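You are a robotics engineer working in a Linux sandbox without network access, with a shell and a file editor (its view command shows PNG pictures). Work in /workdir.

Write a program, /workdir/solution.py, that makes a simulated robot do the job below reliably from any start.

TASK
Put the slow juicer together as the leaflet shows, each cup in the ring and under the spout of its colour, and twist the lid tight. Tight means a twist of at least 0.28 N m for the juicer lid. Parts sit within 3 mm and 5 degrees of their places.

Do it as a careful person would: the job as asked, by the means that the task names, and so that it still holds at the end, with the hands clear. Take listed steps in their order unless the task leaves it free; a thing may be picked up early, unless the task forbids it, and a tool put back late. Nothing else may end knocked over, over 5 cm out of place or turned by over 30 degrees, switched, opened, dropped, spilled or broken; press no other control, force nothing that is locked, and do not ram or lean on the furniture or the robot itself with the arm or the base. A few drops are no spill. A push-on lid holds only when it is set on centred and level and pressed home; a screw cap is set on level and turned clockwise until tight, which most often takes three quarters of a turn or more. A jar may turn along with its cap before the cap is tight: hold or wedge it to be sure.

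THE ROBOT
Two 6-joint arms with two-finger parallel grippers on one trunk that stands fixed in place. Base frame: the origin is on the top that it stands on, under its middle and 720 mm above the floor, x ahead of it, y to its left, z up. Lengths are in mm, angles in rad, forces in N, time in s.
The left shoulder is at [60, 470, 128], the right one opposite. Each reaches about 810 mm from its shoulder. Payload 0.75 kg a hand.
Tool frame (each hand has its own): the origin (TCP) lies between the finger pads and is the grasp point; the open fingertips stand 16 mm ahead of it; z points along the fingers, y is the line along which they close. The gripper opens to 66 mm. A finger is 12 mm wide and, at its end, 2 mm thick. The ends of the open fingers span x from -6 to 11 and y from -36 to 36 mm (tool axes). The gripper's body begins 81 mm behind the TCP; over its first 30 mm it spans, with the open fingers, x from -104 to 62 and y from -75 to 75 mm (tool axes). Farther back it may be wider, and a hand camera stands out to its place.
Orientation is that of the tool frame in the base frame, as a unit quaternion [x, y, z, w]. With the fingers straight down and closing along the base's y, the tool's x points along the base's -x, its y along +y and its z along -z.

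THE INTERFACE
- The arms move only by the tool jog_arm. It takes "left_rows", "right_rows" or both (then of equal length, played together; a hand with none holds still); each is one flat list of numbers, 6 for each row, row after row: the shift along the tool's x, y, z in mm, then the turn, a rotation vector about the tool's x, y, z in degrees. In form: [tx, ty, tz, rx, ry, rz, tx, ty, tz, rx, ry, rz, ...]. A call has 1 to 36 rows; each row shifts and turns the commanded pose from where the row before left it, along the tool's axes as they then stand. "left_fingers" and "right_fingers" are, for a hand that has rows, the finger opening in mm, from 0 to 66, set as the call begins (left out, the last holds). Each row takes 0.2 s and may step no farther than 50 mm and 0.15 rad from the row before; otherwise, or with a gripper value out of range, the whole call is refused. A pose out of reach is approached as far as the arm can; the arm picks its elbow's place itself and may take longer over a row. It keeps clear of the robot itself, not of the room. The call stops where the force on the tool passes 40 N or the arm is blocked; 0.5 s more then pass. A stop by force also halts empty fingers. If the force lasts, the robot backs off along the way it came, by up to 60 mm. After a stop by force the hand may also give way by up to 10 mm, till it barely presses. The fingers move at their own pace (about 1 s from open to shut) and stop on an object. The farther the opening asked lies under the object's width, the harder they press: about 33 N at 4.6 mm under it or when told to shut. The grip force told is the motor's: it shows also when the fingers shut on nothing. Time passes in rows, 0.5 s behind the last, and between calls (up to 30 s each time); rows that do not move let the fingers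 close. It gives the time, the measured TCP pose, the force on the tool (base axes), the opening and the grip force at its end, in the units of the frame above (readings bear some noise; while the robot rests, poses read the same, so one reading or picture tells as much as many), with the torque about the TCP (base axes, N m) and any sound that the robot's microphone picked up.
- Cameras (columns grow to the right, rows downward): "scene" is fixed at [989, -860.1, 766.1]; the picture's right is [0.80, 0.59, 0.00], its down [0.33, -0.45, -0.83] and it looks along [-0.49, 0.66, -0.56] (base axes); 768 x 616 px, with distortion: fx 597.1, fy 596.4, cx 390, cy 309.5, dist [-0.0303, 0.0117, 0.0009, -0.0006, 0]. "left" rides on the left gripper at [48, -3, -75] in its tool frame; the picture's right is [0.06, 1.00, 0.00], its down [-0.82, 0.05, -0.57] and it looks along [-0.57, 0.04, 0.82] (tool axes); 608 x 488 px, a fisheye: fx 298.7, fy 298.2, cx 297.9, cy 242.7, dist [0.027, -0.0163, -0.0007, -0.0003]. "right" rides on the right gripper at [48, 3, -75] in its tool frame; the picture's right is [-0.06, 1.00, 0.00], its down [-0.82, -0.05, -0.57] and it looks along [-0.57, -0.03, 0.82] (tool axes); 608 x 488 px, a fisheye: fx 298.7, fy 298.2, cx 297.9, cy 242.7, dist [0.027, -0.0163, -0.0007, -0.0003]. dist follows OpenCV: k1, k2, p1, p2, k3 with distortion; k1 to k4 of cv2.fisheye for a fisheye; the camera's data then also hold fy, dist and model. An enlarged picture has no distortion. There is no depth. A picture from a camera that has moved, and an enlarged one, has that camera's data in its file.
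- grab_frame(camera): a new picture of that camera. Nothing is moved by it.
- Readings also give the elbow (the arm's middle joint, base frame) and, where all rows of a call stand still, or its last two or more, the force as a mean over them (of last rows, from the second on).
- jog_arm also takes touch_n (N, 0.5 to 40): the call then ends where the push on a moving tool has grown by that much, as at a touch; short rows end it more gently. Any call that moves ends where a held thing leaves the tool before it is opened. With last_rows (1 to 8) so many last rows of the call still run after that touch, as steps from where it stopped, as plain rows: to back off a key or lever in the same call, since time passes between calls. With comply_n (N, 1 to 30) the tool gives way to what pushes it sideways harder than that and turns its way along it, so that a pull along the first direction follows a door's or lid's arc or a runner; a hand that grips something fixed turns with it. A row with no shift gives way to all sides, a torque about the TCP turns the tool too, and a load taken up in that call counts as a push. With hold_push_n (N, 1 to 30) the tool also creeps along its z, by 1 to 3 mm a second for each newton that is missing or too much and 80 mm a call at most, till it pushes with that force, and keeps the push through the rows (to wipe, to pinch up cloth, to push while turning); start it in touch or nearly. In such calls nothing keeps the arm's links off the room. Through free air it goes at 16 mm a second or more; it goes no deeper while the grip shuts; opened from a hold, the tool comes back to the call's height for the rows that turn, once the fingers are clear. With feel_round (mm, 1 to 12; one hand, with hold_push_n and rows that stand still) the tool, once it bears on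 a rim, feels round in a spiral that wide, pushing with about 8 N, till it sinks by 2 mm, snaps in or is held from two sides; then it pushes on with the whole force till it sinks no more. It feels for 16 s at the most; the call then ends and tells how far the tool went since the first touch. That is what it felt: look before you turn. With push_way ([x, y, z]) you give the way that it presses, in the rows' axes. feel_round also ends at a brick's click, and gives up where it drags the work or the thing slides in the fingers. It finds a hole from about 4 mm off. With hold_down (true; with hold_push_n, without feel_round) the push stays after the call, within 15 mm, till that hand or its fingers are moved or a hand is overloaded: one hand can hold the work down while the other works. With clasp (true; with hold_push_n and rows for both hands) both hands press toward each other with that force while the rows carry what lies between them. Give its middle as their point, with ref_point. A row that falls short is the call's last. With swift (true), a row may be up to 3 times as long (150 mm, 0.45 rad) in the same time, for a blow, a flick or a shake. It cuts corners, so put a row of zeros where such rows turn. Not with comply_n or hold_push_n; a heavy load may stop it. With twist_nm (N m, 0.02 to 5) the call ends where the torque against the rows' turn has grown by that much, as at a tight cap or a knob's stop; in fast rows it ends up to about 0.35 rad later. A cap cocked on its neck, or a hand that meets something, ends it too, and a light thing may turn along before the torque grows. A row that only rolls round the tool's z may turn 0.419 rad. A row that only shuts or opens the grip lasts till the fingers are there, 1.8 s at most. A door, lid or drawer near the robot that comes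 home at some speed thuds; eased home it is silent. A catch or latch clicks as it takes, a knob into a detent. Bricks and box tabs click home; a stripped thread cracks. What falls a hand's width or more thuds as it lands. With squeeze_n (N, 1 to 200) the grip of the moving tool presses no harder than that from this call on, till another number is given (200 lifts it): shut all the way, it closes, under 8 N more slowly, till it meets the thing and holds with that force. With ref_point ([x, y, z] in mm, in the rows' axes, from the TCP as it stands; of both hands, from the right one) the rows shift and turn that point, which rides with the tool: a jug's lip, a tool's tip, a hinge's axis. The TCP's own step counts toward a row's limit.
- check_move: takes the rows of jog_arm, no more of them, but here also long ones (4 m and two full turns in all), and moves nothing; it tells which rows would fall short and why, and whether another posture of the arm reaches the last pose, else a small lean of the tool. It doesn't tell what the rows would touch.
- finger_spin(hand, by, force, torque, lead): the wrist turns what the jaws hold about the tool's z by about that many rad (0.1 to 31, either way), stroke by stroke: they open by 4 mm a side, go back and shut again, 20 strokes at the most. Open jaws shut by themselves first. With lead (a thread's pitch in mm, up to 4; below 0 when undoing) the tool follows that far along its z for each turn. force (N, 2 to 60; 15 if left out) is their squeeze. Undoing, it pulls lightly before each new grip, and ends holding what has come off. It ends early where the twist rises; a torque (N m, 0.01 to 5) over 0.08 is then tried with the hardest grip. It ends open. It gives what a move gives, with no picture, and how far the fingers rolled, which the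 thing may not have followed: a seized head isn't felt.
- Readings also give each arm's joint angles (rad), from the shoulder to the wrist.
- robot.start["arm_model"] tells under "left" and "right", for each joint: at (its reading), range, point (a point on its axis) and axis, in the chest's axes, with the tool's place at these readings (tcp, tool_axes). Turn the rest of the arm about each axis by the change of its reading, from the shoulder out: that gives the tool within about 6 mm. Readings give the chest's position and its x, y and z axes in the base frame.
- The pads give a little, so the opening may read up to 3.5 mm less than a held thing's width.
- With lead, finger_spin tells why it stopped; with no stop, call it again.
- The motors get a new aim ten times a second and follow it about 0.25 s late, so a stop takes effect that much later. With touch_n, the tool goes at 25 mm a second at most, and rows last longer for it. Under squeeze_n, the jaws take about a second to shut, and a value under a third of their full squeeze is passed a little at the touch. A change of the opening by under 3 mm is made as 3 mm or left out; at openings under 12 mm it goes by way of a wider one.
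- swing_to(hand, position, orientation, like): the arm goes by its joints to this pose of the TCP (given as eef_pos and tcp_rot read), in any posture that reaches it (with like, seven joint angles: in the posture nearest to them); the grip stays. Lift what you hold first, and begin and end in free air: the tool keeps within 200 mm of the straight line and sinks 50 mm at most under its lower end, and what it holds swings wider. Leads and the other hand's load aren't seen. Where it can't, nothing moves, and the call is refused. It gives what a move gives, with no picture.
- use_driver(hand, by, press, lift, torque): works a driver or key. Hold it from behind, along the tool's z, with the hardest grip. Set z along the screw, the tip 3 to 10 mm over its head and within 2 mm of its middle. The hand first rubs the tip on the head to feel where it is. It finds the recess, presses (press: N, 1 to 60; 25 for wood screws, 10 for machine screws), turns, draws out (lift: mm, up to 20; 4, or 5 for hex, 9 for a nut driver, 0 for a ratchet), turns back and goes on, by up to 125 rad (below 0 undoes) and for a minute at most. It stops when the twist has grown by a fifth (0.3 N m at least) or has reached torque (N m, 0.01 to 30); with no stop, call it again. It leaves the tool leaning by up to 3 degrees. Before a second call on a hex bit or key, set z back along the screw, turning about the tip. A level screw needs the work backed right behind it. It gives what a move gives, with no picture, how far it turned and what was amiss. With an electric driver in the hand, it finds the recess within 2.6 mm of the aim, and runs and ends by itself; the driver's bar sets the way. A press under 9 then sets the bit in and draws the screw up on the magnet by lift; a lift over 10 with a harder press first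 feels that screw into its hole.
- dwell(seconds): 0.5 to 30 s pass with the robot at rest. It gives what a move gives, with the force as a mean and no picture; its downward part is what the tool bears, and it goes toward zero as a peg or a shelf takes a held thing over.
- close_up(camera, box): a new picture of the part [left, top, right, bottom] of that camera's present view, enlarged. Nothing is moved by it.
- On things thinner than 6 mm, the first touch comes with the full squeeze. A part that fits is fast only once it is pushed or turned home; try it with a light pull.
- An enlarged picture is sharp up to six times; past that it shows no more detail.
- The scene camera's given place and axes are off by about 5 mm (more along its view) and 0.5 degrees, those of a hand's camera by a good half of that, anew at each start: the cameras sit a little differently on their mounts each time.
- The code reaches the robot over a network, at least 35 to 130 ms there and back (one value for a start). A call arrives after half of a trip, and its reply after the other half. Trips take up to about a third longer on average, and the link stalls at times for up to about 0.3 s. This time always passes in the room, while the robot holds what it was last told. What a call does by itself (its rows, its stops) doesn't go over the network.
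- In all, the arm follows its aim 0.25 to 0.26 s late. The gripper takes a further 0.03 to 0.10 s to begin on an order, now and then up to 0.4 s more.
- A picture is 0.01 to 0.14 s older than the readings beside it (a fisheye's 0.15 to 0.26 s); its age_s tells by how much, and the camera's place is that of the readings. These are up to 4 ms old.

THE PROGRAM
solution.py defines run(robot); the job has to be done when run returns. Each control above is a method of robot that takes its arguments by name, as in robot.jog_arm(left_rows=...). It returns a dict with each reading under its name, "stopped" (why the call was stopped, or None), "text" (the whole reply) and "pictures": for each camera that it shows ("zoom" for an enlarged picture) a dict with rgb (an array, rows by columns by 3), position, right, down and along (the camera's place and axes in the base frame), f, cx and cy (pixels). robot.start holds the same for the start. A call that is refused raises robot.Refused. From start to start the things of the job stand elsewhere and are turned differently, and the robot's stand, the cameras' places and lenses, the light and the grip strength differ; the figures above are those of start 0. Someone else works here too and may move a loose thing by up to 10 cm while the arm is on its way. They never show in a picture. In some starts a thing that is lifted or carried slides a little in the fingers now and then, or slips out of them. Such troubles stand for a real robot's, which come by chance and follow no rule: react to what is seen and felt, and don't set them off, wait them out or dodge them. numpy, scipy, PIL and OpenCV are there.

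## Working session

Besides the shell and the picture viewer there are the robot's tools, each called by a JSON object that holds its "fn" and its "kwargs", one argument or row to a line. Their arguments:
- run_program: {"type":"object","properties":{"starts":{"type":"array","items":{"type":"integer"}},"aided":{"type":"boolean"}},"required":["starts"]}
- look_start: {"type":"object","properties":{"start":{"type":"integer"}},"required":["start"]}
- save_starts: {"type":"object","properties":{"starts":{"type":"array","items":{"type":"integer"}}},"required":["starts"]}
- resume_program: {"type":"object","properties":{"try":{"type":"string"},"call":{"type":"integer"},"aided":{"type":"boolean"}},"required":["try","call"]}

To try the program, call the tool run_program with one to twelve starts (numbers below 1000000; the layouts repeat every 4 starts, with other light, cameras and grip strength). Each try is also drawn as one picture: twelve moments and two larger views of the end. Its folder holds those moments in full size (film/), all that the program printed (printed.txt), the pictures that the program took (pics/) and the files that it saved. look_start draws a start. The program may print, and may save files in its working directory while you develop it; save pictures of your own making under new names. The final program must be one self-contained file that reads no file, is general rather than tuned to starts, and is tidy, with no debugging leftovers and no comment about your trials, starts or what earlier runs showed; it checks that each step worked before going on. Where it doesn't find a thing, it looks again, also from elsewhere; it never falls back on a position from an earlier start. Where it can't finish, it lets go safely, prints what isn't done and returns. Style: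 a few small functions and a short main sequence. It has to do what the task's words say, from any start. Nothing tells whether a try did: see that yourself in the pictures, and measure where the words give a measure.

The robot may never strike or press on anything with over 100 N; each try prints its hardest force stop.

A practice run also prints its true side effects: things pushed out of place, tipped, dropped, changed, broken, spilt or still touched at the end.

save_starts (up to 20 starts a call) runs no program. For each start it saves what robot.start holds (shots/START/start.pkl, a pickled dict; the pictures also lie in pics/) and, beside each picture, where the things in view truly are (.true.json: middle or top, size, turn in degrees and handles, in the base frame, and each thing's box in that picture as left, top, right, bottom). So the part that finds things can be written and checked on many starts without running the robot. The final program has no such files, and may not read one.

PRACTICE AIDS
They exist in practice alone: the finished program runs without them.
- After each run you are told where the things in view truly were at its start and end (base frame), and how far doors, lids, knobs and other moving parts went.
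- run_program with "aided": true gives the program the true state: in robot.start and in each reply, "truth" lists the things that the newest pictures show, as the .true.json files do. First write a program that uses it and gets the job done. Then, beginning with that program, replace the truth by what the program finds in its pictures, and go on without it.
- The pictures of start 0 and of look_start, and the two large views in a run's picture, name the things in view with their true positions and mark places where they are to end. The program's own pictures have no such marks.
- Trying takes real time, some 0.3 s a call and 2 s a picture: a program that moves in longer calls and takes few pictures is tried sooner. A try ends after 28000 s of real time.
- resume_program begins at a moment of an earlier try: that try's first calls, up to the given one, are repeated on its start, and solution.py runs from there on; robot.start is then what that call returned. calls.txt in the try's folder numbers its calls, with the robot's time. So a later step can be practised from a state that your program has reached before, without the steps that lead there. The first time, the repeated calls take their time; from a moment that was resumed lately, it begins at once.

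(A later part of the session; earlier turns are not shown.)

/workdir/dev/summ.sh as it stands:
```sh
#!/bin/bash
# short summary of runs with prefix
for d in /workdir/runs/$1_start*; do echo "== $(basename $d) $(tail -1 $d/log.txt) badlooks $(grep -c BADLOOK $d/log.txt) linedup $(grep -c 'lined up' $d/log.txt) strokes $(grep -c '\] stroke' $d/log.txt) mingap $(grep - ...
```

{"fn": "run_program", "kwargs": {
  "starts": [27,28,29,33,34,35],
  "aided": true
}}

```text
start 27: the program ran to its end; ended at 696 s after 538 calls; force stops 0; side effects: none; picture: runs/028_start27/film.png
truly, at the start (base frame, mm): juicer motor middle [469.0, -45.0, 87.0], turned 88.0 degrees; juice cup middle [553.0, -410.0, 56.0], turned 90.0 degrees; pulp cup middle [561.0, 362.0, 56.0], turned 81.0 degrees; juicer drum middle [415.0, -340.0, 51.0], turned 90.0 degrees; juicer strainer middle [529.0, 226.0, 46.0], turned 81.0 degrees; juicer auger middle [553.0, -280.0, 51.0], turned 90.0 degrees; juicer pusher middle [378.0, 227.0, 50.0], turned 81.0 degrees; juicer lid middle [413.0, 363.0, 51.0], turned 81.0 degrees; grey draining board middle [465.0, 299.0, 4.0], turned 81.0 degrees; white draining board middle [475.0, -340.0, 4.0], turned 90.0 degrees; juicer leaflet middle [169.0, -58.0, 133.0], turned 86.0 degrees
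truly, at the end (base frame, mm): juicer motor middle [470.0, -45.0, 87.0], turned 88.0 degrees; juice cup middle [464.0, -152.0, 60.0], turned 148.0 degrees; pulp cup middle [475.0, 62.0, 60.0], turned 29.0 degrees; juicer drum middle [471.0, -45.0, 168.0], turned 87.0 degrees; juicer strainer middle [471.0, -45.0, 167.0], turned 93.0 degrees; juicer auger middle [470.0, -45.0, 182.0], turned 88.0 degrees; juicer pusher middle [471.0, -44.0, 273.0], turned 107.0 degrees; juicer lid middle [471.0, -45.0, 241.0], turned -13.0 degrees; white draining board middle [475.0, -340.0, 4.0], turned 90.0 degrees; grey draining board middle [465.0, 299.0, 4.0], turned 81.0 degrees
done

start 28: the program ran to its end; ended at 605 s after 494 calls; force stops 0; side effects: none; picture: runs/028_start28/film.png
truly, at the start (base frame, mm): juicer motor middle [470.0, -50.0, 87.0], turned 89.0 degrees; juice cup middle [537.0, -410.0, 56.0], turned 90.0 degrees; pulp cup middle [548.0, 354.0, 56.0], turned 99.0 degrees; juicer drum middle [399.0, -340.0, 51.0], turned 90.0 degrees; juicer strainer middle [561.0, 214.0, 46.0], turned 99.0 degrees; juicer auger middle [537.0, -280.0, 51.0], turned 90.0 degrees; juicer pusher middle [416.0, 168.0, 50.0], turned 99.0 degrees; juicer lid middle [407.0, 308.0, 51.0], turned 99.0 degrees; juicer leaflet middle [187.0, -25.0, 133.0], turned 95.0 degrees; grey draining board middle [477.0, 264.0, 4.0], turned 99.0 degrees; white draining board middle [459.0, -340.0, 4.0], turned 90.0 degrees
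truly, at the end (base frame, mm): juicer motor middle [468.0, -50.0, 87.0], turned 90.0 degrees; juice cup middle [469.0, -159.0, 60.0], turned 148.0 degrees; pulp cup middle [469.0, 57.0, 60.0], turned 40.0 degrees; juicer drum middle [468.0, -51.0, 168.0], turned 90.0 degrees; juicer strainer middle [468.0, -51.0, 167.0], turned 97.0 degrees; juicer auger middle [468.0, -50.0, 182.0], turned 90.0 degrees; juicer pusher middle [468.0, -51.0, 273.0], turned 96.0 degrees; juicer lid middle [468.0, -51.0, 241.0], turned 5.0 degrees; white draining board middle [459.0, -340.0, 4.0], turned 90.0 degrees; grey draining board middle [477.0, 264.0, 4.0], turned 99.0 degrees
done

start 29: the program ran to its end; ended at 853 s after 634 calls; force stops 0; side effects: none; picture: runs/028_start29/film.png
truly, at the start (base frame, mm): juicer motor middle [469.0, -45.0, 87.0], turned 86.0 degrees; juice cup middle [572.0, -418.0, 56.0], turned 97.0 degrees; pulp cup middle [537.0, 378.0, 56.0], turned 90.0 degrees; juicer drum middle [426.0, -366.0, 51.0], turned 97.0 degrees; juicer strainer middle [528.0, 238.0, 46.0], turned 90.0 degrees; juicer auger middle [556.0, -289.0, 51.0], turned 97.0 degrees; juicer pusher middle [378.0, 214.0, 50.0], turned 90.0 degrees; juicer lid middle [390.0, 354.0, 51.0], turned 90.0 degrees; juicer leaflet middle [173.0, -33.0, 133.0], turned 92.0 degrees; grey draining board middle [453.0, 300.0, 4.0], turned 90.0 degrees; white draining board middle [486.0, -358.0, 4.0], turned 97.0 degrees
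truly, at the end (base frame, mm): juicer motor middle [469.0, -45.0, 87.0], turned 86.0 degrees; juice cup middle [461.0, -154.0, 60.0], turned 159.0 degrees; pulp cup middle [475.0, 62.0, 60.0], turned 54.0 degrees; juicer drum middle [468.0, -45.0, 168.0], turned 87.0 degrees; juicer strainer middle [468.0, -44.0, 167.0], turned 82.0 degrees; juicer auger middle [470.0, -45.0, 182.0], turned 86.0 degrees; juicer pusher middle [468.0, -45.0, 273.0], turned 117.0 degrees; juicer lid middle [468.0, -45.0, 241.0], turned 4.0 degrees; white draining board middle [486.0, -358.0, 4.0], turned 97.0 degrees; grey draining board middle [453.0, 300.0, 4.0], turned 90.0 degrees
trouble: the pulp cup is not where it should be
done

start 33: the program ran to its end; ended at 1159 s after 831 calls; force stops 0; side effects: none; picture: runs/028_start33/film.png
truly, at the start (base frame, mm): juicer motor middle [469.0, -45.0, 87.0], turned 86.0 degrees; juice cup middle [572.0, -418.0, 56.0], turned 97.0 degrees; pulp cup middle [537.0, 378.0, 56.0], turned 90.0 degrees; juicer drum middle [426.0, -366.0, 51.0], turned 97.0 degrees; juicer strainer middle [528.0, 238.0, 46.0], turned 90.0 degrees; juicer auger middle [556.0, -289.0, 51.0], turned 97.0 degrees; juicer pusher middle [378.0, 214.0, 50.0], turned 90.0 degrees; juicer lid middle [391.0, 354.0, 51.0], turned 90.0 degrees; juicer leaflet middle [173.0, -33.0, 133.0], turned 92.0 degrees; grey draining board middle [453.0, 300.0, 4.0], turned 90.0 degrees
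truly, at the end (base frame, mm): juicer motor middle [473.0, -47.0, 87.0], turned 88.0 degrees; juice cup middle [471.0, -154.0, 60.0], turned 156.0 degrees; pulp cup middle [476.0, 62.0, 60.0], turned 39.0 degrees; juicer drum middle [472.0, -46.0, 168.0], turned 89.0 degrees; juicer strainer middle [472.0, -45.0, 167.0], turned 93.0 degrees; juicer auger middle [473.0, -47.0, 182.0], turned 148.0 degrees; juicer pusher middle [472.0, -47.0, 273.0], turned 117.0 degrees; juicer lid middle [472.0, -46.0, 241.0], turned -4.0 degrees; white draining board middle [486.0, -358.0, 4.0], turned 97.0 degrees; grey draining board middle [453.0, 300.0, 4.0], turned 90.0 degrees
trouble: a place is out of the right arm's reach
trouble: the auger did not go in
trouble: the auger is not where it should be
trouble: the auger is not where it should be
trouble: the auger is not where it should be
done

start 34: the program ran to its end; ended at 676 s after 502 calls; force stops 0; side effects: none; picture: runs/028_start34/film.png
truly, at the start (base frame, mm): juicer motor middle [500.0, -16.0, 87.0], turned 81.0 degrees; juice cup middle [556.0, -403.0, 56.0], turned 93.0 degrees; pulp cup middle [542.0, 398.0, 56.0], turned 90.0 degrees; juicer drum middle [415.0, -340.0, 51.0], turned 93.0 degrees; juicer strainer middle [532.0, 258.0, 46.0], turned 90.0 degrees; juicer auger middle [550.0, -273.0, 51.0], turned 93.0 degrees; juicer pusher middle [382.0, 234.0, 50.0], turned 90.0 degrees; juicer lid middle [395.0, 374.0, 51.0], turned 90.0 degrees; grey draining board middle [457.0, 320.0, 4.0], turned 90.0 degrees; white draining board middle [475.0, -337.0, 4.0], turned 93.0 degrees; juicer leaflet middle [164.0, -14.0, 133.0], turned 91.0 degrees
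truly, at the end (base frame, mm): juicer motor middle [500.0, -16.0, 87.0], turned 81.0 degrees; juice cup middle [481.0, -122.0, 60.0], turned 143.0 degrees; pulp cup middle [519.0, 90.0, 60.0], turned 30.0 degrees; juicer drum middle [499.0, -16.0, 168.0], turned 81.0 degrees; juicer strainer middle [499.0, -15.0, 167.0], turned 80.0 degrees; juicer auger middle [500.0, -16.0, 182.0], turned 81.0 degrees; juicer pusher middle [499.0, -16.0, 273.0], turned 115.0 degrees; juicer lid middle [499.0, -16.0, 241.0], turned -1.0 degrees; grey draining board middle [457.0, 320.0, 4.0], turned 90.0 degrees; white draining board middle [475.0, -337.0, 4.0], turned 93.0 degrees
trouble: the pulp cup is not where it should be
done

start 35: the program ran to its end; ended at 576 s after 435 calls; force stops 0; side effects: none; picture: runs/028_start35/film.png
truly, at the start (base frame, mm): juicer motor middle [469.0, -45.0, 87.0], turned 88.0 degrees; juice cup middle [553.0, -410.0, 56.0], turned 90.0 degrees; pulp cup middle [561.0, 362.0, 56.0], turned 81.0 degrees; juicer drum middle [415.0, -340.0, 51.0], turned 90.0 degrees; juicer strainer middle [529.0, 226.0, 46.0], turned 81.0 degrees; juicer auger middle [553.0, -280.0, 51.0], turned 90.0 degrees; juicer pusher middle [378.0, 227.0, 50.0], turned 81.0 degrees; juicer lid middle [413.0, 363.0, 51.0], turned 81.0 degrees; grey draining board middle [465.0, 299.0, 4.0], turned 81.0 degrees; white draining board middle [475.0, -340.0, 4.0], turned 90.0 degrees; juicer leaflet middle [169.0, -57.0, 133.0], turned 86.0 degrees
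truly, at the end (base frame, mm): juicer motor middle [469.0, -45.0, 87.0], turned 88.0 degrees; juice cup middle [464.0, -152.0, 60.0], turned 150.0 degrees; pulp cup middle [473.0, 62.0, 60.0], turned 29.0 degrees; juicer drum middle [470.0, -44.0, 168.0], turned 87.0 degrees; juicer strainer middle [469.0, -44.0, 167.0], turned 74.0 degrees; juicer auger middle [470.0, -45.0, 182.0], turned 88.0 degrees; juicer pusher middle [470.0, -44.0, 273.0], turned 108.0 degrees; juicer lid middle [470.0, -44.0, 241.0], turned -13.0 degrees; white draining board middle [475.0, -340.0, 4.0], turned 90.0 degrees; grey draining board middle [465.0, 299.0, 4.0], turned 81.0 degrees
done
```

```bash
cd /workdir && dev/summ.sh 028 && grep -n "CHECKPOINT\|TROUBLE\|PLAN" runs/028_start33/log.txt | cut -c1-120
```

```text
== 028_start27 [538|695] cpu 153.84 badlooks 1 linedup 9 strokes 2 mingap 28
== 028_start28 [494|605] cpu 153.66 badlooks 0 linedup 7 strokes 2 mingap 28
== 028_start29 [634|853] cpu 217.74 badlooks 7 linedup 7 strokes 10 mingap 28
[70|73] TROUBLE the pulp cup is not where it should be
== 028_start33 [831|1159] cpu 353.81 badlooks 59 linedup 13 strokes 2 mingap 28
[359|428] TROUBLE a place is out of the right arm's reach
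[489|631] TROUBLE the auger did not go in
[519|675] TROUBLE the auger is not where it should be
[546|719] TROUBLE the auger is not where it should be
[570|763] TROUBLE the auger is not where it should be
== 028_start34 [502|676] cpu 189.18 badlooks 4 linedup 7 strokes 2 mingap 28
[73|79] TROUBLE the pulp cup is not where it should be
== 028_start35 [435|576] cpu 150.92 badlooks 0 linedup 7 strokes 2 mingap 28
24:[24|9] CHECKPOINT juice cup 24
26:[25|9] PLAN juice cup 0.39 right 6.14 68.86 30.00 1
50:[57|60] CHECKPOINT lined up juice cup 57
76:[74|81] CHECKPOINT pulp cup 74
78:[75|81] PLAN pulp cup 0.37 left -20.42 -74.28 30.00 1
93:[98|108] CHECKPOINT lined up pulp cup 98
109:[110|118] CHECKPOINT drum 110
111:[111|118] PLAN drum 0.72 right 56.55 46.21 46.00 -1
140:[149|165] CHECKPOINT lined up drum 149
164:[167|179] CHECKPOINT strainer 167
166:[168|179] PLAN strainer 1.47 left -56.08 -61.47 62.00 1
188:[200|220] CHECKPOINT lined up strainer 200
212:[218|237] CHECKPOINT auger 218
214:[219|237] PLAN auger 0.81 right 50.58 76.60 55.00 1
243:[253|284] CHECKPOINT lined up auger 253
342:[332|383] CHECKPOINT lined up auger 332
381:[359|428] TROUBLE a place is out of the right arm's reach
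382:[359|428] CHECKPOINT trouble 359
393:[374|458] CHECKPOINT auger 374
395:[375|458] PLAN auger 0.80 right 50.23 76.60 55.00 1
433:[413|521] CHECKPOINT lined up auger 413
465:[432|541] CHECKPOINT lined up auger 432
504:[455|580] CHECKPOINT lined up auger 455
540:[476|608] CHECKPOINT lined up auger 476
565:[489|631] TROUBLE the auger did not go in
566:[489|631] CHECKPOINT trouble 489
573:[498|647] CHECKPOINT auger 498
585:[510|660] PLAN auger 0.70 right 66.33 76.60 55.00 1
595:[519|675] TROUBLE the auger is not where it should be
596:[519|675] CHECKPOINT trouble 519
603:[525|690] CHECKPOINT auger 525
620:[540|703] PLAN auger 0.70 right 66.99 76.60 55.00 1
627:[546|719] TROUBLE the auger is not where it should be
628:[546|719] CHECKPOINT trouble 546
635:[552|737] CHECKPOINT auger 552
647:[564|751] PLAN auger 0.70 right 67.13 76.60 55.00 1
654:[570|763] TROUBLE the auger is not where it should be
655:[570|763] CHECKPOINT trouble 570
662:[576|780] CHECKPOINT auger 576
672:[588|794] PLAN auger 0.71 right 66.81 76.60 55.00 1
714:[626|850] CHECKPOINT lined up auger 626
751:[654|886] CHECKPOINT lid 654
753:[655|886] PLAN lid 0.97 left -68.75 -71.40 70.00 1
787:[694|949] CHECKPOINT lined up lid 694
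819:[715|969] CHECKPOINT twist 715
854:[760|1035] CHECKPOINT pusher 760
856:[761|1035] PLAN pusher 1.29 left -88.58 -71.36 80.00 1
891:[797|1090] CHECKPOINT lined up pusher 797
```

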